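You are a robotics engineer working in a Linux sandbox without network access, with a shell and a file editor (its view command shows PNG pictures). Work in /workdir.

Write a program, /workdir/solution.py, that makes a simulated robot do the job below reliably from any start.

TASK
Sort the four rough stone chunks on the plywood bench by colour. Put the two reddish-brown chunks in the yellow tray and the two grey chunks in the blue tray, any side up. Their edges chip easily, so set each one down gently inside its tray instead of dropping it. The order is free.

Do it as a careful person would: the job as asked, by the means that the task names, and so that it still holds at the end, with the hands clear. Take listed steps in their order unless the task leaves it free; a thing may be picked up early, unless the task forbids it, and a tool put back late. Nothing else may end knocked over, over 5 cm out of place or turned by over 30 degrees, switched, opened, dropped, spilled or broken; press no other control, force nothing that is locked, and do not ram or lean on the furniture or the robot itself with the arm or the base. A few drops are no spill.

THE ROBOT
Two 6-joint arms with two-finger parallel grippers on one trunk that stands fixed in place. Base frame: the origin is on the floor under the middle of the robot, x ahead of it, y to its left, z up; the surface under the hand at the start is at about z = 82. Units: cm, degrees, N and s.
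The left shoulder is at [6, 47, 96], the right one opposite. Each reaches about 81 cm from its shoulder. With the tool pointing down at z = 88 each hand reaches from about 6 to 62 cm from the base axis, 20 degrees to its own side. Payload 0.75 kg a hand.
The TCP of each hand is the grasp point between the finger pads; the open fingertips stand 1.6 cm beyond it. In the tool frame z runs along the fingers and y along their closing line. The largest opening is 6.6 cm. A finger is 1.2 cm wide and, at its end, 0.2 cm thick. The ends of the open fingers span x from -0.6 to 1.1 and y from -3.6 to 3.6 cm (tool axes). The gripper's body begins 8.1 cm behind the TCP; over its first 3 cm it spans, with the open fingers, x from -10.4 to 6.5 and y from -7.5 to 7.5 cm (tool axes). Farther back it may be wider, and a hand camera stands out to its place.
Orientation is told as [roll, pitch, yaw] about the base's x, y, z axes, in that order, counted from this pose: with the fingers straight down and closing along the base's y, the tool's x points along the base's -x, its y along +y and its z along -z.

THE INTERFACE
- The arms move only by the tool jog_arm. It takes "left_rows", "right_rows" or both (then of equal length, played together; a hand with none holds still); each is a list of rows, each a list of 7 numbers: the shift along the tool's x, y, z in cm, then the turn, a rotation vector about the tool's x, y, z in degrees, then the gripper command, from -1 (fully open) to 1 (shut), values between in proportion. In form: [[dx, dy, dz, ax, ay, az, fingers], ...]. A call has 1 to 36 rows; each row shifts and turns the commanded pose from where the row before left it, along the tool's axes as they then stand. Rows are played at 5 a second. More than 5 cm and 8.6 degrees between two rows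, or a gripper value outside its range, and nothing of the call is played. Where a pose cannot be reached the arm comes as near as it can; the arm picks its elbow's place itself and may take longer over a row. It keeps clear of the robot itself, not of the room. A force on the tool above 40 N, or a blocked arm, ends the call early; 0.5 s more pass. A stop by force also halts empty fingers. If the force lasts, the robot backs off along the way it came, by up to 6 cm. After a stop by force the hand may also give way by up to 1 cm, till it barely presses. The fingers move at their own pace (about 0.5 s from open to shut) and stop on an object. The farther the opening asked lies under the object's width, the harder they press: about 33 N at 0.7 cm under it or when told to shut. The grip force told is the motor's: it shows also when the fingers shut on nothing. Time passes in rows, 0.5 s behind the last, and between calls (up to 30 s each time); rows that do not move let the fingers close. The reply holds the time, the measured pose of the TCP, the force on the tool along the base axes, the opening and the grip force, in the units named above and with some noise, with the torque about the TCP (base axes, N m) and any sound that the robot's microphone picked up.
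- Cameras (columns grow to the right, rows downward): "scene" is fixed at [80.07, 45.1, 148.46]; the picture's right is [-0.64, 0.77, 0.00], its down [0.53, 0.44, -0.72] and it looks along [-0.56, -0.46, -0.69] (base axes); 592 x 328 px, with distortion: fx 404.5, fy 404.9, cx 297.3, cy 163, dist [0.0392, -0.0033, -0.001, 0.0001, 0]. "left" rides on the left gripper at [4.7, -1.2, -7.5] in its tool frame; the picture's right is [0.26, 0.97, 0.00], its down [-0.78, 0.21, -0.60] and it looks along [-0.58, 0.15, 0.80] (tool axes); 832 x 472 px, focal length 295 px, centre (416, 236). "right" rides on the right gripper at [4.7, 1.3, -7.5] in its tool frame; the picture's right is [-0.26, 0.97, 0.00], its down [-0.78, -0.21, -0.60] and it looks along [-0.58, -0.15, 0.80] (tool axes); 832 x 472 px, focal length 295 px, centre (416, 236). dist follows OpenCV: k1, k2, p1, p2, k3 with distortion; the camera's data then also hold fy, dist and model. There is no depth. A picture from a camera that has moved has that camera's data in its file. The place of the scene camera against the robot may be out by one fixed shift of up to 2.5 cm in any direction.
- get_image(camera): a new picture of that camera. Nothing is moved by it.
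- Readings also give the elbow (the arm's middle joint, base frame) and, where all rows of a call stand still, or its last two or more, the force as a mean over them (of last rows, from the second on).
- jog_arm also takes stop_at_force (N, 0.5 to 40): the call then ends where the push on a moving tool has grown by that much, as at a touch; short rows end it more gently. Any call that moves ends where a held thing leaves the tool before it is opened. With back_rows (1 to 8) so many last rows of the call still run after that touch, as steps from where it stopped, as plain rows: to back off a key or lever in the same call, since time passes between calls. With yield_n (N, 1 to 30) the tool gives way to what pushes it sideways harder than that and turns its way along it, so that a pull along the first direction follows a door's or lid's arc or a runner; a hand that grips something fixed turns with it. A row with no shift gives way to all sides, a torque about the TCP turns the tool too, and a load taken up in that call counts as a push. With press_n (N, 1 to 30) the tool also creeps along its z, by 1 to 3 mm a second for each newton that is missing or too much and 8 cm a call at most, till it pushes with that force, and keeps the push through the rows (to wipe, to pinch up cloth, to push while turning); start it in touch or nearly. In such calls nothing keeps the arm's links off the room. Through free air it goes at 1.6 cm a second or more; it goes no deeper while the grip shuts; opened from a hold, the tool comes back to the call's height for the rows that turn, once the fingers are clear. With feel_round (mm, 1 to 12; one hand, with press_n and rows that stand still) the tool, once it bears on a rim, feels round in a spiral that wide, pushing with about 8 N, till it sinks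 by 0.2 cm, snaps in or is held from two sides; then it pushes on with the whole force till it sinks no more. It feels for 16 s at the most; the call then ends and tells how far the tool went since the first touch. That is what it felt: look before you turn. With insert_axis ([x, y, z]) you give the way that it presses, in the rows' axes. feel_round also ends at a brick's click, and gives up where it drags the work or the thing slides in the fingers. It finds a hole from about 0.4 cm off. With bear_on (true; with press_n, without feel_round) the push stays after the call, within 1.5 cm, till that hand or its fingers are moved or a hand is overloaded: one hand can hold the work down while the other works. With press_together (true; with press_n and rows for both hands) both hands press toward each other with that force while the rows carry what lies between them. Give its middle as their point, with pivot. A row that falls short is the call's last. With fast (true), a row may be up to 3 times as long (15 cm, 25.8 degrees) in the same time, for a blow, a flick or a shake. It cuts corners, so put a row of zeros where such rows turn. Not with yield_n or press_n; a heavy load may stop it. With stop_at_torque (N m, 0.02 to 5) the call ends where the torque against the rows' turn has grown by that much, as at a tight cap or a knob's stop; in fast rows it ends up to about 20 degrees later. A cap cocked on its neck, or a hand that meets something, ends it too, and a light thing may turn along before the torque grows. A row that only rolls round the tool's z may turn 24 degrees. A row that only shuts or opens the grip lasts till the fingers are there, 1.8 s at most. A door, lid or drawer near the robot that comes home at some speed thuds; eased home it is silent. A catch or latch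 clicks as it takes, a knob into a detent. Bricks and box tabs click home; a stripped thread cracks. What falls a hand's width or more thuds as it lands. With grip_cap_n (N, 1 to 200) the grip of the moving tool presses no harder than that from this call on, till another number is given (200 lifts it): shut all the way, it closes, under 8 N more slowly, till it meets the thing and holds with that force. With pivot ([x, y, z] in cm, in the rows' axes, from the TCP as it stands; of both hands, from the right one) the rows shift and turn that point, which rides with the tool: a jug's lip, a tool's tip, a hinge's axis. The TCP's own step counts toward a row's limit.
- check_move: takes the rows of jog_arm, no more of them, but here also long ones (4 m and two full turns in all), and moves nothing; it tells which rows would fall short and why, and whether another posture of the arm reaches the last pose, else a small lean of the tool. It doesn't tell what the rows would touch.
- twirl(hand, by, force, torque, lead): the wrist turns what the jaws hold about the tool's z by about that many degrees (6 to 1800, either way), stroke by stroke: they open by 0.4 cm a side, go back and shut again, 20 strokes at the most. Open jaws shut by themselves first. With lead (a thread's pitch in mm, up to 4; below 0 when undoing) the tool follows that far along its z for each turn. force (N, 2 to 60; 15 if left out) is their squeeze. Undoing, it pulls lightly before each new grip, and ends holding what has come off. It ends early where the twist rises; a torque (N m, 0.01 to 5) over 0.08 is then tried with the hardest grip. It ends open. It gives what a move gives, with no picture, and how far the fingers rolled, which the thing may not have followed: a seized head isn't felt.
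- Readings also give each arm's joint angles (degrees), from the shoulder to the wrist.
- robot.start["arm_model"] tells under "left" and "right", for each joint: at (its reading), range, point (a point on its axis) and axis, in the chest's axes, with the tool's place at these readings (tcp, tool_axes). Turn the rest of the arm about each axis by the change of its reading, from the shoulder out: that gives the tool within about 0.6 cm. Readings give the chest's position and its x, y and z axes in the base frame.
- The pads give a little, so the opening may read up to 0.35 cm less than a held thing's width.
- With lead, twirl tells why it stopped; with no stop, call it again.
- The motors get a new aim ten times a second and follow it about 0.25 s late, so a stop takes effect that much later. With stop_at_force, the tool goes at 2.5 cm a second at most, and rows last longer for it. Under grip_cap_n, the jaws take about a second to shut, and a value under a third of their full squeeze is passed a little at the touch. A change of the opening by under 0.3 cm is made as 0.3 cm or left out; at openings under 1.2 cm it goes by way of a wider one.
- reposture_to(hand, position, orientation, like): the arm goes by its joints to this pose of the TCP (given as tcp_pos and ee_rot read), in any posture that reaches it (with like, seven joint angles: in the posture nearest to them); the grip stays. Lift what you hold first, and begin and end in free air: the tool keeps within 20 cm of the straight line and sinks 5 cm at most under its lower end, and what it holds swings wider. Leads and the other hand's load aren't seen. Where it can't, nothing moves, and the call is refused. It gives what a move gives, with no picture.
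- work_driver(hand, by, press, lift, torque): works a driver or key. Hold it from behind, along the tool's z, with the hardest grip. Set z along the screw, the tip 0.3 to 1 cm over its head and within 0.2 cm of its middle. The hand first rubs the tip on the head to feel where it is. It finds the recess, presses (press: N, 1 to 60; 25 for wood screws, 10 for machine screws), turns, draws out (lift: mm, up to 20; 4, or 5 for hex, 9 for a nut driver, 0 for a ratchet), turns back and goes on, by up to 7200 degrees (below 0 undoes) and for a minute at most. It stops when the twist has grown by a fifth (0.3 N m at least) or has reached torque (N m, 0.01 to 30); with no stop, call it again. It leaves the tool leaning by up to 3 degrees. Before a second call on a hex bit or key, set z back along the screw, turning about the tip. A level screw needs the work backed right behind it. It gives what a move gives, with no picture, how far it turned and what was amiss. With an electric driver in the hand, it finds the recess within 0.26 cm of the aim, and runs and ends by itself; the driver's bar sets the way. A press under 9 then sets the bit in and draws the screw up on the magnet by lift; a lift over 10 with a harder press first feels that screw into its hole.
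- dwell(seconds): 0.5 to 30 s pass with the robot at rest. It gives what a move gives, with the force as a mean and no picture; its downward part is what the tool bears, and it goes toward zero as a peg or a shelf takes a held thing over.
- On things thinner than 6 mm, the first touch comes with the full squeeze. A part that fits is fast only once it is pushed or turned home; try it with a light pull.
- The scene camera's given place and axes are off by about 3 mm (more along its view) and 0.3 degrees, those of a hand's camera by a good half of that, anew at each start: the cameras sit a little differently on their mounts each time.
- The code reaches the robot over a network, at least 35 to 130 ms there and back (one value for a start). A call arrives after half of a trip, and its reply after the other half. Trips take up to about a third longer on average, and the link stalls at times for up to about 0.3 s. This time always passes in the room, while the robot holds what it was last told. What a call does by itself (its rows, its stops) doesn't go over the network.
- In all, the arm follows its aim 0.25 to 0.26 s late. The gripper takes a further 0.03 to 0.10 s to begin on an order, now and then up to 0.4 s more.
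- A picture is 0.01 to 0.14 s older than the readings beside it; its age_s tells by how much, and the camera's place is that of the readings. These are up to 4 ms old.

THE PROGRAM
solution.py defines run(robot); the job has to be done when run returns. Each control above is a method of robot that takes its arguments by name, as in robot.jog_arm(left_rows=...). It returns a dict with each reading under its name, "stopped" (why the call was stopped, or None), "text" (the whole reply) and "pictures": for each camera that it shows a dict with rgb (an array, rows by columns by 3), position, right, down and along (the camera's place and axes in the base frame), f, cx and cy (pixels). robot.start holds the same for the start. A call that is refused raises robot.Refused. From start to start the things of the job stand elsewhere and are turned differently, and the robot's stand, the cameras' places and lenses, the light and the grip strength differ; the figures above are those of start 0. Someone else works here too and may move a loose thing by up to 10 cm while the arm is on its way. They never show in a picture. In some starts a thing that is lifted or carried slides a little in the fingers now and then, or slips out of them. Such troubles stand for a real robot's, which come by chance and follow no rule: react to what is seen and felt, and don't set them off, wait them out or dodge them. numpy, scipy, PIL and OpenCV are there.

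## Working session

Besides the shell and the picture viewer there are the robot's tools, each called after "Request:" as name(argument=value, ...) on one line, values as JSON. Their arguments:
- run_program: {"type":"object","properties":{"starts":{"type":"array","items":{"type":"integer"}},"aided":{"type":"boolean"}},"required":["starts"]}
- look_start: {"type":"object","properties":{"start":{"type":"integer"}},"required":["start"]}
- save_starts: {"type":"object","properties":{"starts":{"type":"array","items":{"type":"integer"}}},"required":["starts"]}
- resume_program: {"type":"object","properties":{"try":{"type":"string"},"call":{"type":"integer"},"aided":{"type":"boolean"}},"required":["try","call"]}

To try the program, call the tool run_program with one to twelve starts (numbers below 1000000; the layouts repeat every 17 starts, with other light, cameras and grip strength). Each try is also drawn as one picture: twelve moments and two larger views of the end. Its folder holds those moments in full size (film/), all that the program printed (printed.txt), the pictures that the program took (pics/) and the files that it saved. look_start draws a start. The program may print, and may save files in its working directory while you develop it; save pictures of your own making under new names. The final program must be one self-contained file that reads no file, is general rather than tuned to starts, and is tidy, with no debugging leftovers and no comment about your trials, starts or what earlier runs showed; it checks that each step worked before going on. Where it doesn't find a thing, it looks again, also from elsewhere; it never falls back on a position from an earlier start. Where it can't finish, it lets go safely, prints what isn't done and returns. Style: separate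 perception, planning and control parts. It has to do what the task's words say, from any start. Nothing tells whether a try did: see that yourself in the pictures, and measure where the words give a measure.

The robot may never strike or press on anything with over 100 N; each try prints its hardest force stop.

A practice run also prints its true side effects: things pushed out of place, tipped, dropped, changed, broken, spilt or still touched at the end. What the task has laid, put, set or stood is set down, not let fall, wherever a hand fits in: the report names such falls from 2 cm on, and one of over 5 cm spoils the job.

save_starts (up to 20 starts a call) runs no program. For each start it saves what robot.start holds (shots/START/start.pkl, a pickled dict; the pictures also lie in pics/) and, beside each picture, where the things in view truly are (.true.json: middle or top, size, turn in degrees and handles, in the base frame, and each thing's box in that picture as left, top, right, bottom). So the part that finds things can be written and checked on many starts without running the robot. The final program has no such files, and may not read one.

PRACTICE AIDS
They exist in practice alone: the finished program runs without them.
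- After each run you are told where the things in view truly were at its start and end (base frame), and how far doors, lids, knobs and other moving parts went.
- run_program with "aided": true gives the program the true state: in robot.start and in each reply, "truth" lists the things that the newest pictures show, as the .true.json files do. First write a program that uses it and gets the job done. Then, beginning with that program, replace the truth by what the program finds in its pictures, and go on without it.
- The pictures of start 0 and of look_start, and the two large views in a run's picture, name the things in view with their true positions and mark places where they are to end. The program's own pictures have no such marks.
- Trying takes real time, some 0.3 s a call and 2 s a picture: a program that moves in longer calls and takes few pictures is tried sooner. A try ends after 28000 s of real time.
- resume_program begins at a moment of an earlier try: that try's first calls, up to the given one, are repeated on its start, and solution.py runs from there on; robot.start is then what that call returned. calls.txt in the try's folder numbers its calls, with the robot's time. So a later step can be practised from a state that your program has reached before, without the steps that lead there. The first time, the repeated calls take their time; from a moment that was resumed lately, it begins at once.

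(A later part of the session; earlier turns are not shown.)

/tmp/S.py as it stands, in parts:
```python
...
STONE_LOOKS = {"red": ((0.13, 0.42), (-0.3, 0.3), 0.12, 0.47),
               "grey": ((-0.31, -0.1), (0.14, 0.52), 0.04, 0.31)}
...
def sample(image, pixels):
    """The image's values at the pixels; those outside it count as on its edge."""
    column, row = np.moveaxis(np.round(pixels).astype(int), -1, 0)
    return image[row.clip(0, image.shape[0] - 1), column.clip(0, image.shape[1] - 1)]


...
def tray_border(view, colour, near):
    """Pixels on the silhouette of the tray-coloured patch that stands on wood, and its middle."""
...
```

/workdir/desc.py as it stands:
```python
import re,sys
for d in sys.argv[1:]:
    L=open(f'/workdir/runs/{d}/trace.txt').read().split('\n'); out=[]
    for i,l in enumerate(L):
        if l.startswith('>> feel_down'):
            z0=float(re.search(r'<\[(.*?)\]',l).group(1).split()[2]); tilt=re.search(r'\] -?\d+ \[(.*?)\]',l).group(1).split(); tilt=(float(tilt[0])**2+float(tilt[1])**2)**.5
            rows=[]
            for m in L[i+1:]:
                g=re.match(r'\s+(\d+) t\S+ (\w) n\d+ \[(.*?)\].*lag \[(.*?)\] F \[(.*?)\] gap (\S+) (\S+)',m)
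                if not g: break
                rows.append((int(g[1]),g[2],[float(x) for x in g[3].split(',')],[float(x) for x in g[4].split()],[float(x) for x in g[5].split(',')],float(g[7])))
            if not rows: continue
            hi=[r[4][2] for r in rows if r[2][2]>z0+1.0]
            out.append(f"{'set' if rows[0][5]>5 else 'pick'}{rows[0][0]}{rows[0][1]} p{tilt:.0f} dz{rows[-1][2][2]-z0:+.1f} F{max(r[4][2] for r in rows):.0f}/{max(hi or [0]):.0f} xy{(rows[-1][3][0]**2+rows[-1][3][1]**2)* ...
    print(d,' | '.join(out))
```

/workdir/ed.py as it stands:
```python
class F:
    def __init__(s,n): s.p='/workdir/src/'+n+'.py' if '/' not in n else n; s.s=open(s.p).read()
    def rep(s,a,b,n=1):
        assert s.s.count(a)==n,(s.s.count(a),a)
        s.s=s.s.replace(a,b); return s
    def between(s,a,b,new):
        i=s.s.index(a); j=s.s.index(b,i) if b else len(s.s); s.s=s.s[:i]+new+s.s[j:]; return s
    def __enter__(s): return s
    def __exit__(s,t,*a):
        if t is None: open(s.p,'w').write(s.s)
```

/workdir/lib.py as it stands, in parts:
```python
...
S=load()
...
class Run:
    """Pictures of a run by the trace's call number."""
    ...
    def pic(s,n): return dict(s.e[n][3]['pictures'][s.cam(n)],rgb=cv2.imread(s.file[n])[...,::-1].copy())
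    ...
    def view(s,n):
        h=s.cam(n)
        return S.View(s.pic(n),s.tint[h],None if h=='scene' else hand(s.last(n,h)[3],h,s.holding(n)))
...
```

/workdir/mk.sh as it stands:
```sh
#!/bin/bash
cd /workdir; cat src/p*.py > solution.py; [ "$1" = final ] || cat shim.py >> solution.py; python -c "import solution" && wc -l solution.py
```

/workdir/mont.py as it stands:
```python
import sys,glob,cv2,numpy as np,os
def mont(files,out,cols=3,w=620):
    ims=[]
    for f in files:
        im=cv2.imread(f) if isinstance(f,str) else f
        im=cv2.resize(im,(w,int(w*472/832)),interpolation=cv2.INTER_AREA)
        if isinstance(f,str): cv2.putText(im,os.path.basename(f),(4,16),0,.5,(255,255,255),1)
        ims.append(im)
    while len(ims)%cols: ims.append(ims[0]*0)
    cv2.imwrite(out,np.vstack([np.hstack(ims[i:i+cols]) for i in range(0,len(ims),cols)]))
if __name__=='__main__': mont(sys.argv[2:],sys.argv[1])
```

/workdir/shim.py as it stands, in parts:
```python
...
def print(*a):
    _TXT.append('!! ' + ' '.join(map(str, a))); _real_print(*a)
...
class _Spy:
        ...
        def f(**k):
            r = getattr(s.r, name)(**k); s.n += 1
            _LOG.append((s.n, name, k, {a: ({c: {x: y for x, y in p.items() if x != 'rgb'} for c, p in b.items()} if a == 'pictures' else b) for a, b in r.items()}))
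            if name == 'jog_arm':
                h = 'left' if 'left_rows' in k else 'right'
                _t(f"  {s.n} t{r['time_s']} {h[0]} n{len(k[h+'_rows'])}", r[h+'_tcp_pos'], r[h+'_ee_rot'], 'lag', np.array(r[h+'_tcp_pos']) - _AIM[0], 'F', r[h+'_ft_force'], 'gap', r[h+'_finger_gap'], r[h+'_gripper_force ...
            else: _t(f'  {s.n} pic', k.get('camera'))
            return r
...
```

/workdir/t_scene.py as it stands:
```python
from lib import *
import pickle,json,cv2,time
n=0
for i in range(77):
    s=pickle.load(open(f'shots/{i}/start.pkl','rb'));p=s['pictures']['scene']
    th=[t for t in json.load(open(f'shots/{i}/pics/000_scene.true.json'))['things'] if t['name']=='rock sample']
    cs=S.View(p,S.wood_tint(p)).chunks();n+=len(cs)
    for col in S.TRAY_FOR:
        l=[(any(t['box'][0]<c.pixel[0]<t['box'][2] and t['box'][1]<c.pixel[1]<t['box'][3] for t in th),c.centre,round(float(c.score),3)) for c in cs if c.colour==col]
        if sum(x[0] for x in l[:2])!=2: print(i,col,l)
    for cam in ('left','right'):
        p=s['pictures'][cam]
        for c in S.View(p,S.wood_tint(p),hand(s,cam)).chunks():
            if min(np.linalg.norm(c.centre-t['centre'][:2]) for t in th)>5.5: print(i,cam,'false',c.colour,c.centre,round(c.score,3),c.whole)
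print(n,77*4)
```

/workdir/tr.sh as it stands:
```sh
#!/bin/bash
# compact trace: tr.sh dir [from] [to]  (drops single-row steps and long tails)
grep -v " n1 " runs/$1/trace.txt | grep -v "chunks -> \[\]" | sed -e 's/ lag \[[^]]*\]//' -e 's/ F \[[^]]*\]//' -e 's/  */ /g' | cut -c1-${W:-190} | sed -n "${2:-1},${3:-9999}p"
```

```bash
cd /workdir && python - <<'E'
from ed import F
with F('p1_perc') as f:
    f.rep('''0.04, 0.31)}''','''0.04, 0.36)}''')
    f.rep('''        """Whether the pixels of body are faceted and matt, as stone is, and not brighter than the wood."""
        light = sample(self.light, body)
        return (0.022 < light.std() < STONE_LOOKS[colour][3]
                and (len(wood) < len(body) / 5 or np.median(light) < np.percentile(sample(self.light, wood), 75)))
''','''        """Whether the pixels of body are faceted and matt, as stone is, and hardly brighter than the wood."""
        light = sample(self.light, body)
        limit = np.percentile(sample(self.light, wood), 75) + 0.08 if len(wood) > len(body) / 5 else np.inf
        return 0.022 < light.std() < STONE_LOOKS[colour][3] and np.median(light) < limit
''')
E
./mk.sh; python t_scene.py | tail -30
```

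```text
1250 solution.py
7 right false grey [ 41.92 -42.77] 0.085 False
9 left false grey [54.87 32.  ] 0.121 True
18 right false grey [ 42.5  -43.59] 0.049 False
19 right false grey [ 41.99 -38.59] 0.058 False
28 grey [(False, array([55.07,  3.07]), 0.105), (True, array([45.63, -4.89]), 0.098), (False, array([55.5 , -0.33]), 0.094), (True, array([37.78, -1.24]), 0.085)]
31 grey [(True, array([45.11, -2.59]), 0.11), (False, array([56.88, 15.87]), 0.09), (True, array([37.38, -2.8 ]), 0.08), (False, array([56.54,  4.53]), 0.074)]
33 grey [(False, array([58.87, -9.96]), 0.131), (True, array([49.54, -1.03]), 0.129), (False, array([59.12, -6.25]), 0.108), (True, array([39.2 , -4.87]), 0.094)]
35 right false grey [ 42.33 -43.72] 0.049 False
36 grey [(True, array([42.68,  2.18]), 0.109), (False, array([ 27.59, -30.7 ]), 0.075), (True, array([33.3 , -4.39]), 0.06), (False, array([ 29.03, -34.89]), 0.056)]
37 left false grey [28.08 -9.87] 0.07 True
39 grey [(True, array([ 47.4 , -18.76]), 0.085), (False, array([ 58.54, -19.61]), 0.074), (True, array([ 38.8 , -17.56]), 0.07)]
44 grey [(True, array([57.08,  8.82]), 0.148), (False, array([ 34.15, -20.32]), 0.061), (False, array([33.94, -2.28]), 0.048)]
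56 grey [(False, array([ 59.53, -11.3 ]), 0.135), (True, array([ 48.23, -17.42]), 0.118), (False, array([ 59.77, -17.89]), 0.083), (True, array([ 39.8 , -16.28]), 0.076)]
60 grey [(True, array([48.84,  4.26]), 0.111), (False, array([56.42,  7.08]), 0.092), (True, array([38.11,  2.46]), 0.067)]
363 308
```

Request:
run_program(starts=[21,24,25,28,30,31,32], aided=true)

```text
start 21: the program ran to its end; ended at 187 s after 191 calls; force stops 0; side effects: none; picture: runs/013_start21/film.png
truly, at the start (base frame, cm): rock sample middle [33.3, -1.6, 83.5], turned -101.0 degrees; parts tray middle [46.6, 25.9, 84.0], turned -82.0 degrees; rock sample middle [35.8, -9.4, 83.5], turned 58.0 degrees; parts tray middle [42.8, -24.4, 84.0], turned -121.0 degrees; rock sample middle [40.6, 13.2, 83.5], turned 148.0 degrees; rock sample middle [45.1, -9.8, 83.5], turned -151.0 degrees; circuit board middle [59.2, -11.7, 82.8], turned -89.0 degrees; battery cell middle [59.0, -23.7, 85.2], turned -70.0 degrees; circuit board middle [59.2, -1.7, 82.8], turned -90.0 degrees; circuit board middle [59.2, 8.3, 82.8], turned -92.0 degrees; board programmer flash key middle [69.2, -12.5, 86.5], slid to -0.0 (shut 0.0, open 0.3); blue servo horn middle [58.7, 24.8, 86.3], turned to -40.0 degrees (shut -80.0, open 80.0); servo middle [59.0, 26.3, 83.8], turned -86.0 degrees; battery cell middle [59.0, -41.7, 85.2], turned -70.0 degrees; cell tester contact arm middle [72.4, -25.0, 93.5], turned to 110.0 degrees (shut 0.0, open 110.0); board programmer safety lid middle [71.3, -0.2, 87.6], turned to -0.0 degrees (shut 0.0, open 100.0)
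truly, at the end (base frame, cm): rock sample middle [46.2, 28.9, 83.9], turned -99.0 degrees; parts tray middle [46.6, 25.9, 84.0], turned -82.0 degrees; rock sample middle [41.5, -26.8, 83.9], turned 47.0 degrees; parts tray middle [42.9, -24.4, 84.0], turned -120.0 degrees; rock sample middle [47.0, 22.7, 83.9], turned 131.0 degrees; rock sample middle [44.7, -21.3, 83.9], turned -128.0 degrees; battery cell middle [59.0, -41.7, 85.2], turned -70.0 degrees; red servo horn middle [59.3, 32.9, 86.3], turned to 50.0 degrees (shut -80.0, open 80.0); servo middle [59.0, 34.3, 83.8], turned -96.0 degrees; blue servo horn middle [58.7, 24.8, 86.3], turned to -40.0 degrees (shut -80.0, open 80.0); servo middle [59.0, 26.3, 83.8], turned -86.0 degrees; battery cell middle [59.0, -23.7, 85.2], turned -70.0 degrees; iron lead middle [39.7, -77.1, 82.7]
truly, parts that move: board programmer flash key slides from 0 (shut) to 3 (open) mm: -0 at the start, -0 to -0 on the way, -0 at the end; blue servo horn turns from -80 (shut) to 80 (open) degrees: -40 at the start, -40 to -40 on the way, -40 at the end; cell tester contact arm turns from 0 (shut) to 110 (open) degrees: 110 at the start, 110 to 110 on the way, 110 at the end; board programmer safety lid turns from 0 (shut) to 100 (open) degrees: -0 at the start, -0 to -0 on the way, -0 at the end; red servo horn turns from -80 (shut) to 80 (open) degrees: 50 at the start, 50 to 50 on the way, 50 at the end; cell tester test key slides from 0 (shut) to 3 (open) mm: -0 at the start, -0 to -0 on the way, -0 at the end; servo tester dial turns from 0 (shut) to 120 (open) degrees: 0 at the start, 0 to 0 on the way, 0 at the end; board programmer firmware dial turns from 0 (shut) to 120 (open) degrees: 0 at the start, 0 to 0 on the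 way, 0 at the end
Done: 2 of 2 red chunks are known to lie in the yellow tray.
Done: 2 of 2 grey chunks are known to lie in the blue tray.

start 24: the program ran to its end; ended at 202 s after 188 calls; force stops 0; side effects: none; picture: runs/013_start24/film.png
truly, at the start (base frame, cm): rock sample middle [42.5, 15.6, 83.5], turned 33.0 degrees; parts tray middle [39.6, 29.8, 84.0], turned 122.0 degrees; rock sample middle [34.8, 3.6, 83.5], turned -140.0 degrees; parts tray middle [39.2, -24.6, 84.0], turned 5.0 degrees; rock sample middle [34.0, 11.9, 83.5], turned -132.0 degrees; rock sample middle [47.0, -6.6, 83.5], turned -136.0 degrees; blue servo horn middle [54.9, 26.5, 86.3], turned to -40.0 degrees (shut -80.0, open 80.0); servo middle [55.2, 28.0, 83.8], turned -86.0 degrees; circuit board middle [55.4, -10.0, 82.8], turned -89.0 degrees; battery cell middle [55.2, -22.0, 85.2], turned -70.0 degrees; circuit board middle [55.4, 10.0, 82.8], turned -92.0 degrees; red servo horn middle [55.5, 34.6, 86.3], turned to 50.0 degrees (shut -80.0, open 80.0); circuit board middle [55.4, 0.0, 82.8], turned -90.0 degrees; servo middle [55.2, 36.0, 83.8], turned -96.0 degrees; servo tester dial middle [70.0, 19.0, 88.2], turned to 0.0 degrees (shut 0.0, open 120.0)
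truly, at the end (base frame, cm): rock sample middle [37.8, 31.6, 83.9], turned -27.0 degrees; parts tray middle [39.0, 30.1, 84.0], turned 122.0 degrees; rock sample middle [36.3, -24.8, 83.9], turned 172.0 degrees; parts tray middle [39.2, -24.6, 84.0], turned 5.0 degrees; rock sample middle [41.2, 26.8, 83.9], turned -54.0 degrees; rock sample middle [42.6, -24.3, 83.9], turned -128.0 degrees; battery cell middle [55.2, -40.0, 85.2], turned -70.0 degrees; red servo horn middle [55.5, 34.6, 86.3], turned to 50.0 degrees (shut -80.0, open 80.0); servo middle [55.2, 36.0, 83.8], turned -96.0 degrees; blue servo horn middle [54.9, 26.5, 86.3], turned to -40.0 degrees (shut -80.0, open 80.0); servo middle [55.2, 28.0, 83.8], turned -86.0 degrees; battery cell middle [55.2, -22.0, 85.2], turned -70.0 degrees; iron lead middle [39.7, -77.1, 82.7]
truly, parts that move: blue servo horn turns from -80 (shut) to 80 (open) degrees: -40 at the start, -40 to -40 on the way, -40 at the end; red servo horn turns from -80 (shut) to 80 (open) degrees: 50 at the start, 50 to 50 on the way, 50 at the end; servo tester dial turns from 0 (shut) to 120 (open) degrees: 0 at the start, 0 to 0 on the way, 0 at the end; cell tester contact arm turns from 0 (shut) to 110 (open) degrees: 110 at the start, 110 to 110 on the way, 110 at the end; cell tester test key slides from 0 (shut) to 3 (open) mm: -0 at the start, -0 to -0 on the way, -0 at the end; board programmer flash key slides from 0 (shut) to 3 (open) mm: -0 at the start, -0 to -0 on the way, -0 at the end; board programmer safety lid turns from 0 (shut) to 100 (open) degrees: -0 at the start, -0 to -0 on the way, -0 at the end; board programmer firmware dial turns from 0 (shut) to 120 (open) degrees: 0 at the start, 0 to 0 on the way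, 0 at the end
Done: 2 of 2 red chunks are known to lie in the yellow tray.
Done: 2 of 2 grey chunks are known to lie in the blue tray.

start 25: the program ran to its end; ended at 198 s after 190 calls; force stops 0; side effects: none; picture: runs/013_start25/film.png
truly, at the start (base frame, cm): rock sample middle [36.1, 6.1, 83.5], turned 128.0 degrees; parts tray middle [38.3, 22.5, 84.0], turned -42.0 degrees; rock sample middle [35.4, -2.5, 83.5], turned -107.0 degrees; parts tray middle [40.0, -22.5, 84.0], turned 90.0 degrees; rock sample middle [44.4, 3.7, 83.5], turned -172.0 degrees; rock sample middle [46.6, -3.7, 83.5], turned 38.0 degrees; blue servo horn middle [53.8, 26.5, 86.3], turned to -40.0 degrees (shut -80.0, open 80.0); servo middle [54.1, 28.0, 83.8], turned -86.0 degrees; red servo horn middle [54.4, 34.6, 86.3], turned to 50.0 degrees (shut -80.0, open 80.0); circuit board middle [54.3, 10.0, 82.8], turned -92.0 degrees; servo middle [54.1, 36.0, 83.8], turned -96.0 degrees; circuit board middle [54.3, 0.0, 82.8], turned -90.0 degrees; battery cell middle [54.1, -22.0, 85.2], turned -70.0 degrees; servo tester dial middle [70.0, 19.0, 88.2], turned to 0.0 degrees (shut 0.0, open 120.0); circuit board middle [54.3, -10.0, 82.8], turned -89.0 degrees; battery cell middle [54.1, -40.0, 85.2], turned -70.0 degrees
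truly, at the end (base frame, cm): rock sample middle [36.7, 24.5, 83.9], turned 140.0 degrees; parts tray middle [38.4, 22.4, 84.0], turned -42.0 degrees; rock sample middle [40.3, -18.6, 83.9], turned -94.0 degrees; parts tray middle [40.1, -22.4, 84.0], turned 91.0 degrees; rock sample middle [41.1, 20.5, 83.9], turned 146.0 degrees; rock sample middle [40.0, -25.0, 83.9], turned 78.0 degrees; battery cell middle [54.1, -40.0, 85.2], turned -70.0 degrees; servo middle [54.1, 36.0, 83.8], turned -96.0 degrees; blue servo horn middle [53.8, 26.5, 86.3], turned to -40.0 degrees (shut -80.0, open 80.0); servo middle [54.1, 28.0, 83.8], turned -86.0 degrees; battery cell middle [54.1, -22.0, 85.2], turned -70.0 degrees; soldering station switch middle [53.8, -69.0, 86.0], turned to -0.0 degrees (shut 0.0, open 24.0); iron lead middle [39.7, -77.1, 82.7]
truly, parts that move: blue servo horn turns from -80 (shut) to 80 (open) degrees: -40 at the start, -40 to -40 on the way, -40 at the end; red servo horn turns from -80 (shut) to 80 (open) degrees: 50 at the start, 50 to 50 on the way, 50 at the end; servo tester dial turns from 0 (shut) to 120 (open) degrees: 0 at the start, 0 to 0 on the way, 0 at the end; board programmer flash key slides from 0 (shut) to 3 (open) mm: -0 at the start, -0 to -0 on the way, -0 at the end; soldering station switch turns from 0 (shut) to 24 (open) degrees: -0 at the start, -0 to -0 on the way, -0 at the end; cell tester test key slides from 0 (shut) to 3 (open) mm: -0 at the start, -0 to -0 on the way, -0 at the end; cell tester contact arm turns from 0 (shut) to 110 (open) degrees: 110 at the start, 110 to 110 on the way, 110 at the end; board programmer safety lid turns from 0 (shut) to 100 (open) degrees: -0 at the start, -0 to -0 on the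 way, -0 at the end
Done: 2 of 2 red chunks are known to lie in the yellow tray.
Done: 2 of 2 grey chunks are known to lie in the blue tray.

start 28: the program ran to its end; ended at 438 s after 407 calls; force stops 0; side effects: none; picture: runs/013_start28/film.png
truly, at the start (base frame, cm): rock sample middle [33.8, 3.9, 83.5], turned 2.0 degrees; parts tray middle [37.9, 18.3, 84.0], turned 65.0 degrees; rock sample middle [37.8, -2.8, 83.5], turned -159.0 degrees; parts tray middle [44.6, -27.3, 84.0], turned 91.0 degrees; rock sample middle [46.6, 3.8, 83.5], turned -140.0 degrees; rock sample middle [45.6, -6.7, 83.5], turned -76.0 degrees; circuit board middle [55.1, 10.0, 82.8], turned -92.0 degrees; battery cell middle [54.9, -22.0, 85.2], turned -70.0 degrees; circuit board middle [55.1, 0.0, 82.8], turned -90.0 degrees; circuit board middle [55.1, -10.0, 82.8], turned -89.0 degrees; blue servo horn middle [54.6, 26.5, 86.3], turned to -40.0 degrees (shut -80.0, open 80.0); servo middle [54.9, 28.0, 83.8], turned -86.0 degrees; servo middle [54.9, 36.0, 83.8], turned -96.0 degrees; battery cell middle [54.9, -40.0, 85.2], turned -70.0 degrees; servo tester dial middle [70.0, 19.0, 88.2], turned to 0.0 degrees (shut 0.0, open 120.0); board programmer flash key middle [69.2, -12.5, 86.5], slid to -0.0 (shut 0.0, open 0.3)
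truly, at the end (base frame, cm): rock sample middle [39.0, 19.8, 83.9], turned 33.0 degrees; parts tray middle [38.0, 18.2, 84.0], turned 65.0 degrees; rock sample middle [44.8, -29.0, 83.9], turned -107.0 degrees; parts tray middle [44.6, -27.3, 84.0], turned 91.0 degrees; rock sample middle [36.5, 14.3, 83.9], turned 90.0 degrees; rock sample middle [44.5, -23.4, 83.9], turned 20.0 degrees; battery cell middle [54.9, -40.0, 85.2], turned -70.0 degrees; blue servo horn middle [54.6, 26.5, 86.3], turned to -40.0 degrees (shut -80.0, open 80.0); servo middle [54.9, 28.0, 83.8], turned -86.0 degrees; battery cell middle [54.9, -22.0, 85.2], turned -70.0 degrees; iron lead middle [39.7, -77.1, 82.7]
truly, parts that move: blue servo horn turns from -80 (shut) to 80 (open) degrees: -40 at the start, -40 to -40 on the way, -40 at the end; servo tester dial turns from 0 (shut) to 120 (open) degrees: 0 at the start, 0 to 0 on the way, 0 at the end; board programmer flash key slides from 0 (shut) to 3 (open) mm: -0 at the start, -0 to -0 on the way, -0 at the end; cell tester contact arm turns from 0 (shut) to 110 (open) degrees: 110 at the start, 110 to 110 on the way, 110 at the end; cell tester test key slides from 0 (shut) to 3 (open) mm: -0 at the start, -0 to -0 on the way, -0 at the end; encoder test rig handwheel turns from 0 (shut) to 360 (open) degrees: 0 at the start, 0 to 0 on the way, 0 at the end; red servo horn turns from -80 (shut) to 80 (open) degrees: 50 at the start, 50 to 50 on the way, 50 at the end; soldering station switch turns from 0 (shut) to 24 (open) degrees: -0 at the start, -0 to -0 on the way, -0 at the end
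the tray has moved
the tray has moved
the tray has moved
the tray has moved
the tray has moved
the tray has moved
the tray has moved
the tray has moved
the tray has moved
Done: 2 of 2 red chunks are known to lie in the yellow tray.
Done: 2 of 2 grey chunks are known to lie in the blue tray.

start 30: the program ran to its end; ended at 189 s after 190 calls; force stops 0; side effects: none; picture: runs/013_start30/film.png
truly, at the start (base frame, cm): rock sample middle [36.4, 12.6, 83.5], turned -6.0 degrees; parts tray middle [38.5, 35.9, 84.0], turned 121.0 degrees; rock sample middle [34.7, 2.1, 83.5], turned -101.0 degrees; parts tray middle [39.3, -20.0, 84.0], turned -169.0 degrees; rock sample middle [45.0, 7.1, 83.5], turned 178.0 degrees; rock sample middle [45.3, -4.4, 83.5], turned 73.0 degrees; battery cell middle [51.8, -17.0, 85.2], turned -70.0 degrees; circuit board middle [52.0, -5.0, 82.8], turned -89.0 degrees; circuit board middle [52.0, 5.0, 82.8], turned -90.0 degrees; blue servo horn middle [51.5, 31.5, 86.3], turned to -40.0 degrees (shut -80.0, open 80.0); circuit board middle [52.0, 15.0, 82.8], turned -92.0 degrees; servo middle [51.8, 33.0, 83.8], turned -86.0 degrees; board programmer flash key middle [64.2, -7.5, 86.5], slid to -0.0 (shut 0.0, open 0.3); servo middle [51.8, 41.0, 83.8], turned -96.0 degrees; servo tester dial middle [65.0, 24.0, 88.2], turned to 0.0 degrees (shut 0.0, open 120.0); cell tester contact arm middle [67.4, -20.0, 93.5], turned to 110.0 degrees (shut 0.0, open 110.0)
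truly, at the end (base frame, cm): rock sample middle [37.1, 37.9, 83.9], turned -66.0 degrees; parts tray middle [38.5, 35.9, 84.0], turned 121.0 degrees; rock sample middle [36.4, -19.7, 83.9], turned -159.0 degrees; parts tray middle [39.3, -19.7, 84.0], turned -169.0 degrees; rock sample middle [40.4, 32.5, 83.9], turned 119.0 degrees; rock sample middle [42.7, -18.7, 83.9], turned 103.0 degrees; battery cell middle [51.8, -35.0, 85.2], turned -70.0 degrees; servo middle [51.8, 41.0, 83.8], turned -96.0 degrees; blue servo horn middle [51.5, 31.5, 86.3], turned to -40.0 degrees (shut -80.0, open 80.0); servo middle [51.8, 33.0, 83.8], turned -86.0 degrees; iron lead middle [34.7, -72.1, 82.7]; soldering station heat dial middle [48.2, -70.8, 85.4], turned to 0.0 degrees (shut 0.0, open 120.0); battery cell middle [51.8, -17.0, 85.2], turned -70.0 degrees; encoder test rig zero key middle [68.3, -51.0, 99.5], slid to -0.0 (shut 0.0, open 0.3); encoder test rig handwheel middle [67.6, -46.0, 90.3], turned to 0.0 degrees (shut 0.0, open 360.0); soldering station middle [57.0, -69.0, 87.5], turned -90.0 degrees
truly, parts that move: blue servo horn turns from -80 (shut) to 80 (open) degrees: -40 at the start, -40 to -40 on the way, -40 at the end; board programmer flash key slides from 0 (shut) to 3 (open) mm: -0 at the start, -0 to -0 on the way, -0 at the end; servo tester dial turns from 0 (shut) to 120 (open) degrees: 0 at the start, 0 to 0 on the way, 0 at the end; cell tester contact arm turns from 0 (shut) to 110 (open) degrees: 110 at the start, 110 to 110 on the way, 110 at the end; encoder test rig handwheel turns from 0 (shut) to 360 (open) degrees: 0 at the start, 0 to 0 on the way, 0 at the end; cell tester test key slides from 0 (shut) to 3 (open) mm: -0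 at the start, -0 to -0 on the way, -0 at the end; board programmer firmware dial turns from 0 (shut) to 120 (open) degrees: 0 at the start, 0 to 0 on the way, 0 at the end; soldering station switch turns from 0 (shut) to 24 (open) degrees: -0 at the start, -0 to -0 on the way, -0 at the end
Done: 2 of 2 red chunks are known to lie in the yellow tray.
Done: 2 of 2 grey chunks are known to lie in the blue tray.

start 31: the program ran to its end; ended at 197 s after 186 calls; force stops 0; side effects: none; picture: runs/013_start31/film.png
truly, at the start (base frame, cm): rock sample middle [33.7, 8.3, 83.5], turned -2.0 degrees; parts tray middle [46.8, 33.0, 84.0], turned 97.0 degrees; rock sample middle [37.1, -1.9, 83.5], turned 33.0 degrees; parts tray middle [40.1, -16.9, 84.0], turned -41.0 degrees; rock sample middle [43.8, 12.4, 83.5], turned -84.0 degrees; rock sample middle [45.2, -1.8, 83.5], turned -84.0 degrees; blue servo horn middle [55.7, 31.5, 86.3], turned to -40.0 degrees (shut -80.0, open 80.0); servo middle [56.0, 33.0, 83.8], turned -86.0 degrees; circuit board middle [56.2, 15.0, 82.8], turned -92.0 degrees; red servo horn middle [56.3, 39.6, 86.3], turned to 50.0 degrees (shut -80.0, open 80.0); battery cell middle [56.0, -17.0, 85.2], turned -70.0 degrees; servo middle [56.0, 41.0, 83.8], turned -96.0 degrees; circuit board middle [56.2, -5.0, 82.8], turned -89.0 degrees; circuit board middle [56.2, 5.0, 82.8], turned -90.0 degrees; servo tester dial middle [70.0, 24.0, 88.2], turned to 0.0 degrees (shut 0.0, open 120.0); battery cell middle [56.0, -35.0, 85.2], turned -70.0 degrees
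truly, at the end (base frame, cm): rock sample middle [46.8, 36.2, 83.9], turned -88.0 degrees; parts tray middle [46.9, 33.0, 84.0], turned 97.0 degrees; rock sample middle [37.4, -13.9, 83.9], turned -89.0 degrees; parts tray middle [40.2, -16.7, 84.0], turned -41.0 degrees; rock sample middle [47.6, 29.8, 83.9], turned -94.0 degrees; rock sample middle [42.1, -18.4, 83.9], turned -138.0 degrees; red servo horn middle [56.3, 39.6, 86.3], turned to 50.0 degrees (shut -80.0, open 80.0); battery cell middle [56.0, -35.0, 85.2], turned -70.0 degrees; servo middle [56.0, 41.0, 83.8], turned -96.0 degrees; blue servo horn middle [55.7, 31.5, 86.3], turned to -40.0 degrees (shut -80.0, open 80.0); servo middle [56.0, 33.0, 83.8], turned -86.0 degrees; soldering station switch middle [53.8, -64.0, 86.0], turned to -0.0 degrees (shut 0.0, open 24.0); iron lead middle [39.7, -72.1, 82.7]; battery cell middle [56.0, -17.0, 85.2], turned -70.0 degrees; encoder test rig zero key middle [73.3, -51.0, 99.5], slid to -0.0 (shut 0.0, open 0.3); circuit board middle [56.2, 15.0, 82.8], turned -92.0 degrees
truly, parts that move: blue servo horn turns from -80 (shut) to 80 (open) degrees: -40 at the start, -40 to -40 on the way, -40 at the end; red servo horn turns from -80 (shut) to 80 (open) degrees: 50 at the start, 50 to 50 on the way, 50 at the end; servo tester dial turns from 0 (shut) to 120 (open) degrees: 0 at the start, 0 to 0 on the way, 0 at the end; cell tester contact arm turns from 0 (shut) to 110 (open) degrees: 110 at the start, 110 to 110 on the way, 110 at the end; board programmer flash key slides from 0 (shut) to 3 (open) mm: -0 at the start, -0 to -0 on the way, -0 at the end; cell tester test key slides from 0 (shut) to 3 (open) mm: -0 at the start, -0 to -0 on the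 way, -0 at the end; soldering station switch turns from 0 (shut) to 24 (open) degrees: -0 at the start, -0 to -0 on the way, -0 at the end; soldering station heat dial turns from 0 (shut) to 120 (open) degrees: 0 at the start, 0 to 0 on the way, 0 at the end
Done: 2 of 2 red chunks are known to lie in the yellow tray.
Done: 2 of 2 grey chunks are known to lie in the blue tray.

start 32: the program ran to its end; ended at 204 s after 188 calls; force stops 0; side effects: none; picture: runs/013_start32/film.png
truly, at the start (base frame, cm): rock sample middle [46.6, 7.8, 83.5], turned -93.0 degrees; parts tray middle [45.9, 32.7, 84.0], turned -27.0 degrees; rock sample middle [35.9, 0.6, 83.5], turned -140.0 degrees; parts tray middle [41.1, -20.5, 84.0], turned 100.0 degrees; rock sample middle [47.0, 15.3, 83.5], turned -73.0 degrees; rock sample middle [47.7, -2.2, 83.5], turned -177.0 degrees; blue servo horn middle [58.7, 29.4, 86.3], turned to -40.0 degrees (shut -80.0, open 80.0); circuit board middle [59.2, -7.1, 82.8], turned -89.0 degrees; battery cell middle [59.0, -19.1, 85.2], turned -70.0 degrees; circuit board middle [59.2, 2.9, 82.8], turned -90.0 degrees; circuit board middle [59.2, 12.9, 82.8], turned -92.0 degrees; servo middle [59.0, 30.9, 83.8], turned -86.0 degrees; red servo horn middle [59.3, 37.5, 86.3], turned to 50.0 degrees (shut -80.0, open 80.0); servo middle [59.0, 38.9, 83.8], turned -96.0 degrees
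truly, at the end (base frame, cm): rock sample middle [43.1, 33.7, 83.9], turned -59.0 degrees; parts tray middle [46.0, 32.6, 84.0], turned -27.0 degrees; rock sample middle [40.4, -17.2, 83.9], turned -137.0 degrees; parts tray middle [40.7, -20.8, 84.0], turned 99.0 degrees; rock sample middle [48.9, 30.9, 83.9], turned -32.0 degrees; rock sample middle [41.8, -22.7, 83.9], turned 178.0 degrees; red servo horn middle [59.3, 37.5, 86.3], turned to 50.0 degrees (shut -80.0, open 80.0); battery cell middle [59.0, -37.1, 85.2], turned -70.0 degrees; servo middle [59.0, 38.9, 83.8], turned -96.0 degrees; blue servo horn middle [58.7, 29.4, 86.3], turned to -40.0 degrees (shut -80.0, open 80.0); servo middle [59.0, 30.9, 83.8], turned -86.0 degrees; soldering station switch middle [53.8, -69.0, 86.0], turned to -0.0 degrees (shut 0.0, open 24.0); battery cell middle [59.0, -19.1, 85.2], turned -70.0 degrees; iron lead middle [39.7, -77.1, 82.7]
truly, parts that move: blue servo horn turns from -80 (shut) to 80 (open) degrees: -40 at the start, -40 to -40 on the way, -40 at the end; red servo horn turns from -80 (shut) to 80 (open) degrees: 50 at the start, 50 to 50 on the way, 50 at the end; soldering station switch turns from 0 (shut) to 24 (open) degrees: -0 at the start, -0 to -0 on the way, -0 at the end; cell tester test key slides from 0 (shut) to 3 (open) mm: -0 at the start, -0 to -0 on the way, -0 at the end; cell tester contact arm turns from 0 (shut) to 110 (open) degrees: 110 at the start, 110 to 110 on the way, 110 at the end; board programmer flash key slides from 0 (shut) to 3 (open) mm: -0 at the start, -0 to -0 on the way, -0 at the end; servo tester dial turns from 0 (shut) to 120 (open) degrees: 0 at the start, 0 to 0 on the way, 0 at the end; board programmer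 safety lid turns from 0 (shut) to 100 (open) degrees: -0 at the start, -0 to -0 on the way, -0 at the end
Done: 2 of 2 red chunks are known to lie in the yellow tray.
Done: 2 of 2 grey chunks are known to lie in the blue tray.
```

```bash
cd /workdir && grep -n "!!" runs/013_start28/trace.txt | head -12; ./tr.sh 013_start28 | grep -n -B22 -m1 "tray has moved"; python desc.py $(cd runs; ls -d 013_*)
```

```text
189:!! the tray has moved
202:!! the tray has moved
269:!! the tray has moved
282:!! the tray has moved
349:!! the tray has moved
362:!! the tray has moved
429:!! the tray has moved
442:!! the tray has moved
509:!! the tray has moved
619:!! Done: 2 of 2 red chunks are known to lie in the yellow tray.
620:!! Done: 2 of 2 grey chunks are known to lie in the blue tray.
115- 103 t118.4 l n4 [34.17, 5.2, 89.87] [1.0, 0.5, -157.6] gap 6.6 0.2 
116- 104 pic left
117- chunks -> [<red [34.1 5.12] w1 t0 s0.18 a16>] 
118- triangulate -> [[-2.55 0.22], [34.07 4.83]] 
119->> feel_down [<[33.89 4.76 83.6 ] -158 [ 2.55 -0.22]>, [ 0. 0. -1.]]
120- 105 t119.5 l n2 [34.01, 4.87, 89.46] [-1.9, 1.6, -157.6] gap 6.21 0.1 
121- feel_down -> False 
122- 114 pic left
123- chunks -> [<red [34.05 4.85] w1 t0 s0.16 a16>] 
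124- 115 t127.3 l n2 [34.14, 4.53, 84.01] [-1.6, 1.5, -157.7] gap 4.11 30.0 
125->> put_in_tray [., <red [34.15 5.58] w1 t0 s0.18 a15>, <grasp yaw -158 p 0.0 r 0 w 3.89 o 6.19>, 2.01]
126- 116 t129.3 l n7 [33.8, 5.04, 91.55] [-4.5, 1.0, -157.6] gap 4.11 29.7 
127- 117 t131.6 l n8 [40.17, 23.35, 95.59] [-1.3, 0.2, -115.9] gap 4.11 29.9 
128- 118 pic left
129- fit_tray -> <yellow [37.33 18.71] 65> skew [-2.64 2.32 0.01] doubt 0.56 
130- 119 t133.0 l n3 [39.05, 22.26, 91.57] [0.8, -0.4, -115.1] gap 4.11 29.6 
131- 120 pic left
132- fit_tray -> <yellow [38.23 18.58] 64> skew [-3.58 -2.43 -0.53] doubt 0.19 (0.6s)
133- plan_set_down -> [[36.83 15.7 ], -115.94] 
134- 121 t135.1 l n4 [36.6, 15.63, 91.09] [-3.5, 1.9, -115.8] gap 4.11 29.9 
135- 122 pic left
136- fit_tray -> None (1.1s)
137:!! the tray has moved
013_start21 pick16r p4 dz+0.4 F6/6 xy0.3 | set34r p4 dz+0.1 F12/6 xy0.4 | pick59r p4 dz+0.4 F6/6 xy0.4 | set77r p5 dz+0.0 F16/6 xy0.5 | pick104l p2 dz+0.4 F6/5 xy0.3 | set122l p2 dz-0.0 F16/5 xy0.4 | pick148l p2 dz+0.3 F6/3 xy0.2 | set168l p3 dz-0.0 F14/6 xy0.3
013_start24 pick16r p2 dz+0.3 F7/7 xy0.2 | set33r p2 dz-0.1 F18/6 xy0.3 | pick59r p2 dz+0.4 F7/7 xy0.1 | set75r p2 dz-0.2 F19/7 xy0.4 | pick102l p4 dz+0.3 F7/7 xy0.3 | set120l p5 dz-0.1 F17/6 xy0.4 | pick146l p4 dz+0.2 F7/7 xy0.3 | set165l p1 dz-0.0 F25/6 xy0.3
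013_start25 pick18r p2 dz+0.4 F6/6 xy0.3 | set36r p3 dz+0.1 F14/6 xy0.4 | pick61r p8 dz+0.4 F6/6 xy0.1 | set79r p7 dz+0.0 F16/6 xy0.4 | pick106l p5 dz+0.3 F6/6 xy0.3 | set124l p6 dz+0.1 F14/5 xy0.4 | pick150l p5 dz+0.3 F6/6 xy0.4 | set167l p5 dz+0.0 F18/6 xy0.6
013_start28 pick16r p1 dz+0.4 F8/7 xy0.2 | set34r p2 dz+0.1 F19/7 xy0.4 | pick60r p1 dz+0.4 F8/6 xy0.3 | set78r p2 dz+0.0 F15/6 xy0.4 | pick105l p3 dz+0.4 F6/6 xy0.4 | set133l p0 dz+0.0 F15/5 xy0.3 | pick158l p3 dz+0.4 F6/6 xy0.2 | set186l p0 dz-0.0 F10/6 xy0.3 | pick211l p2 dz+0.4 F6/6 xy0.3 | set239l p0 dz-0.0 F13/5 xy0.3 | pick264l p3 dz+0.5 F6/6 xy0.2 | set292l p0 dz+0.0 F14/6 xy0.2 | pick317l p3 dz+0.5 F6/6 xy0.2 | set342l p8 dz+0.3 F9/5 xy0.2 | pick366l p3 dz+0.5 F6/6 xy0.3 | set384l p2 dz-0.0 F15/6 xy0.5
013_start30 pick18r p2 dz+0.4 F10/6 xy0.3 | set37r p3 dz-0.0 F15/5 xy0.4 | pick63r p2 dz+0.4 F6/6 xy0.2 | set81r p2 dz-0.1 F19/6 xy0.2 | pick108l p3 dz+0.3 F7/7 xy0.2 | set126l p3 dz+0.1 F17/6 xy0.3 | pick151l p3 dz+0.3 F7/7 xy0.3 | set168l p3 dz+0.1 F18/6 xy0.4
013_start31 pick16r p9 dz+0.4 F6/6 xy0.2 | set33r p5 dz-0.2 F13/6 xy0.4 | pick59r p4 dz+0.4 F5/5 xy0.1 | set77r p5 dz-0.0 F15/5 xy0.3 | pick105l p1 dz+0.4 F6/6 xy0.2 | set123l p1 dz+0.1 F14/6 xy0.3 | pick148l p2 dz+0.4 F7/7 xy0.2 | set164l p1 dz+0.2 F17/6 xy0.3
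013_start32 pick16r p1 dz+0.2 F6/6 xy0.3 | set36r p1 dz-0.0 F13/6 xy0.5 | pick62r p9 dz+0.2 F6/6 xy0.1 | set80r p9 dz-0.1 F12/6 xy0.5 | pick106l p1 dz+0.4 F7/7 xy0.3 | set124l p2 dz-0.0 F15/6 xy0.3 | pick150l p1 dz+0.4 F7/7 xy0.2 | set166l p2 dz+0.1 F17/6 xy0.3
```

```bash
cd /workdir && cat dbg2.py; python - <<'E'
from lib import *
import mont
r=Run('013_start28')
ims=[]
for n in (118,120,122):
    v=r.view(n); im=cv2.imread(r.file[n])
    b=S.tray_border(v,'yellow',np.array([38,18.3]))
    im2=im.copy(); im2[v.trays['yellow']]=(255,0,255); im2[v.hidden]//=3
    if b:
        for p in b[0]: cv2.circle(im,tuple(int(x) for x in p),2,(0,0,255),-1)
    ims+=[im,im2]
mont.mont(ims,'/tmp/m.png',2,800)
E
```

```text
from lib import *
import mont
def draw(r,ns,colour,near,fit=None):
    vs=[r.view(n) for n in ns]; exp=S.Tray(colour,np.array(near[:2]),near[2])
    fit=S.fit_tray(vs,colour,exp); print(ns,fit and (fit.tray,fit.skew,fit.doubt))
    out=[]
    for n,v in zip(ns,vs):
        im=r.pic(n)['rgb'][...,::-1].copy()
        im[v.unsure]=im[v.unsure]//2+np.array([0,0,60],np.uint8)
        cs,_=cv2.findContours(v.trays[colour].astype(np.uint8),cv2.RETR_LIST,cv2.CHAIN_APPROX_NONE); cv2.drawContours(im,cs,-1,(255,255,255),1)
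        b=S.tray_border(v,colour,exp.centre)
        if b:
            for p in b[0]: cv2.circle(im,tuple(map(int,p)),3,(0,255,0),-1)
        if fit:
            cam=v.camera(fit.skew)
            cv2.polylines(im,[cam.project(S.at_height(fit.tray.corners(),S.RIM_Z)).astype(np.int32)],True,(0,0,255),1)
        cv2.putText(im,str(n),(6,30),0,1,(255,255,255),2); out.append(im)
    return out
if __name__=='__main__':
    r=Run('010_start5'); o=draw(r,[80,82,84],'blue',[43.3,-39.3,9])+draw(r,[87,89,91],'blue',[43.3,-39.3,9])
    r=Run('010_start6'); o+=draw(r,[113,115,117],'yellow',[45.2,30.1,67])
    mont.mont(o,'/tmp/m.png')
```

View /tmp/m.png

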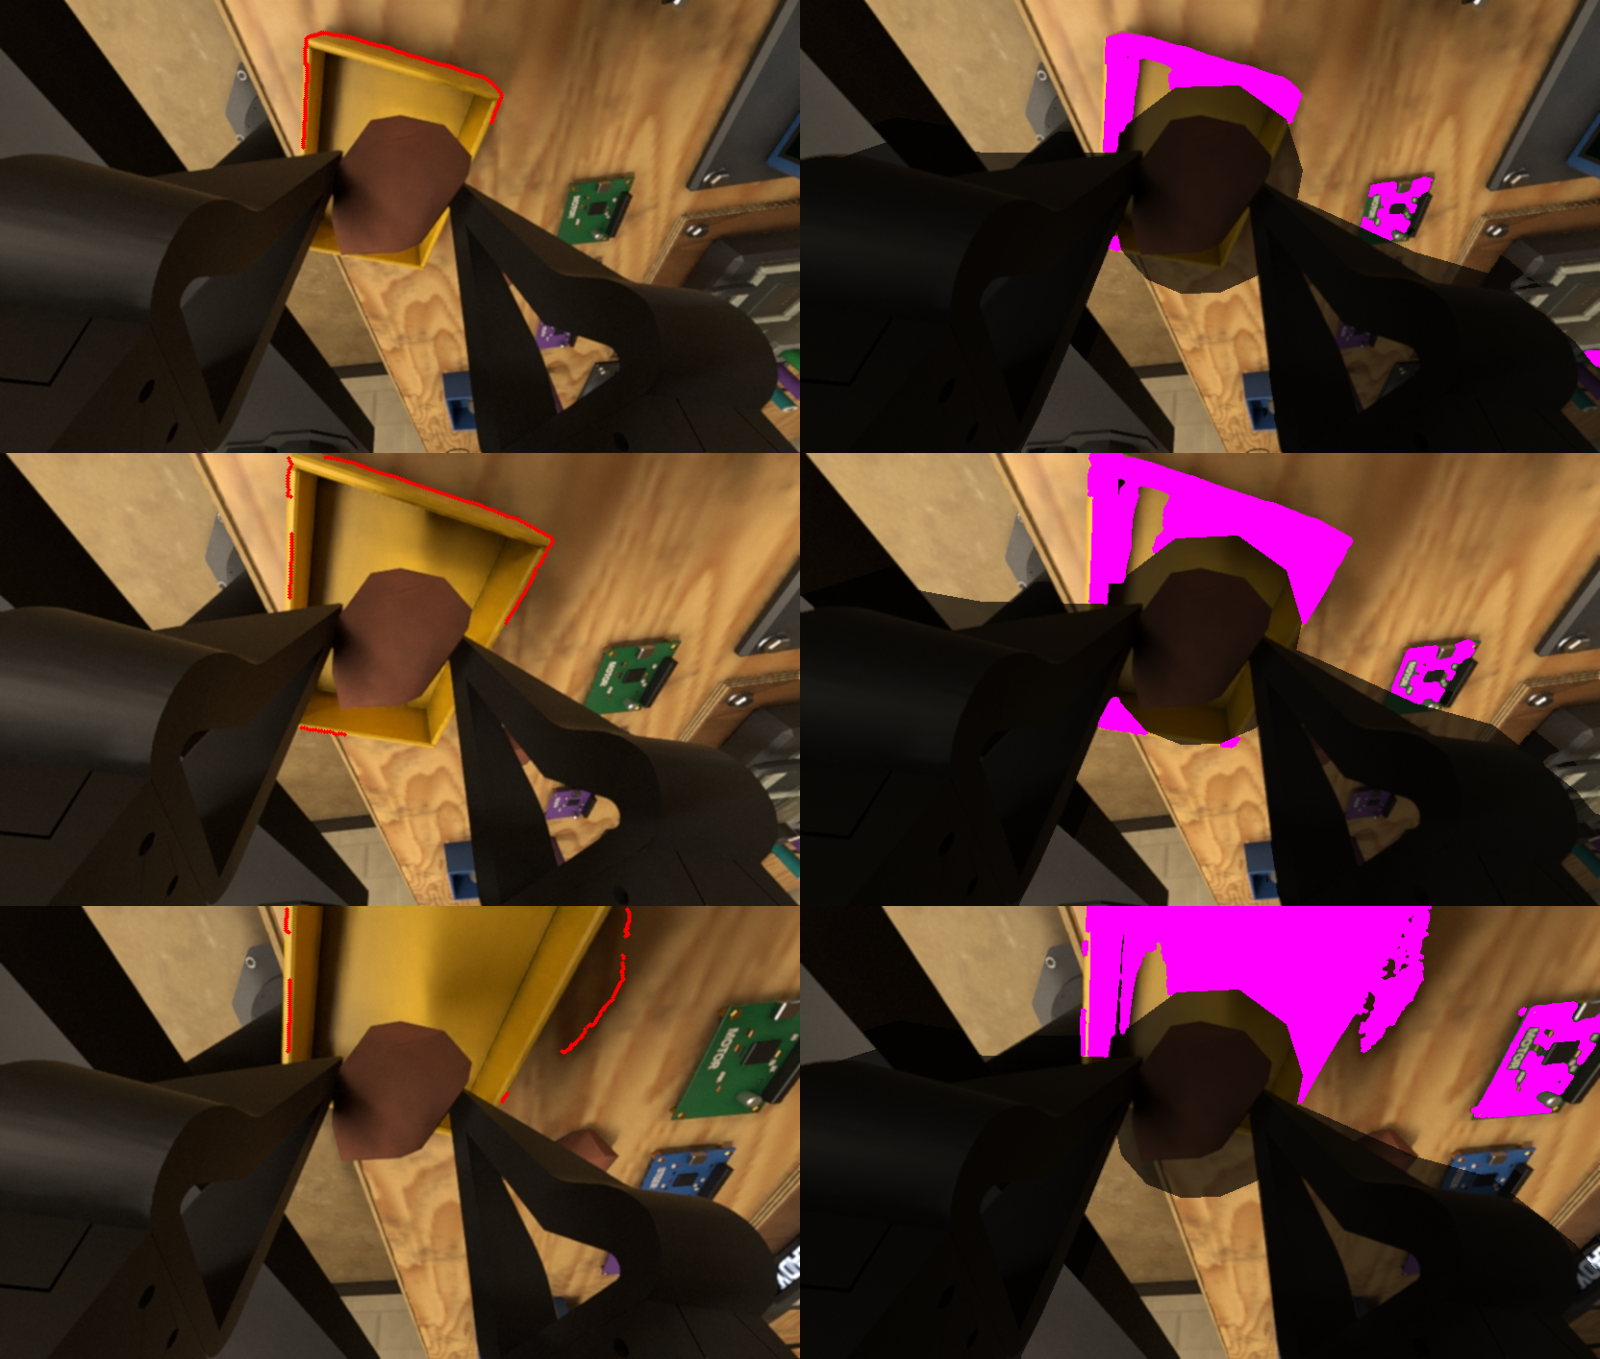

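```bash
cd /workdir && python - <<'E'
from lib import *
import matplotlib
E
cd /workdir && python - <<'E'
from lib import *
r=Run('013_start28'); v=r.view(122)
print(r.tint)
for name,(x,y) in dict(floor=(420,40),gloss=(370,60),rimL=(298,60),rimL2=(301,60),wallL=(320,60),wallR=(560,80),rimR=(585,70),shadow=(620,50),shadow2=(600,120),shadow3=(640,20),wood=(700,50),green=(770,190),wood2=(400,330),edge=(288,100)).items():
    print(name,r.pic(122)['rgb'][y,x],np.array([v.red[y,x],v.blue[y,x],v.light[y,x]]))
E
```

```text
{'left': array([ 0.33, -0.59], dtype=float32), 'right': array([ 0.33, -0.61], dtype=float32), 'scene': array([ 0.31, -0.47], dtype=float32)}
floor [209 157  50] [-0.05 -0.52  0.22]
gloss [193 150  68] [-0.08 -0.18  0.16]
rimL [240 193  86] [-0.11 -0.19  0.39]
rimL2 [230 184  90] [-0.09 -0.2   0.3 ]
wallL [112  62   0] [ 0.22 -2.1  -0.66]
wallR [142  94   2] [ 0.07 -2.05 -0.27]
rimR [154 107  21] [ 0.02 -0.93 -0.14]
shadow [46 27  8] [ 0.15 -0.37 -1.42]
shadow2 [53 31  9] [ 0.17 -0.39 -1.31]
shadow3 [42 22  4] [ 0.24 -0.49 -1.58]
wood [131  94  50] [-0.   -0.01 -0.29]
green [27 71 34] [-1.17 -0.09 -0.53]
wood2 [180 127  69] [0.   0.01 0.  ]
edge [68 62 54] [-0.24  0.45 -0.71]Traceback (most recent call last):
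  File "<stdin>", line 2, in <module>
ModuleNotFoundError: No module named 'matplotlib'
```

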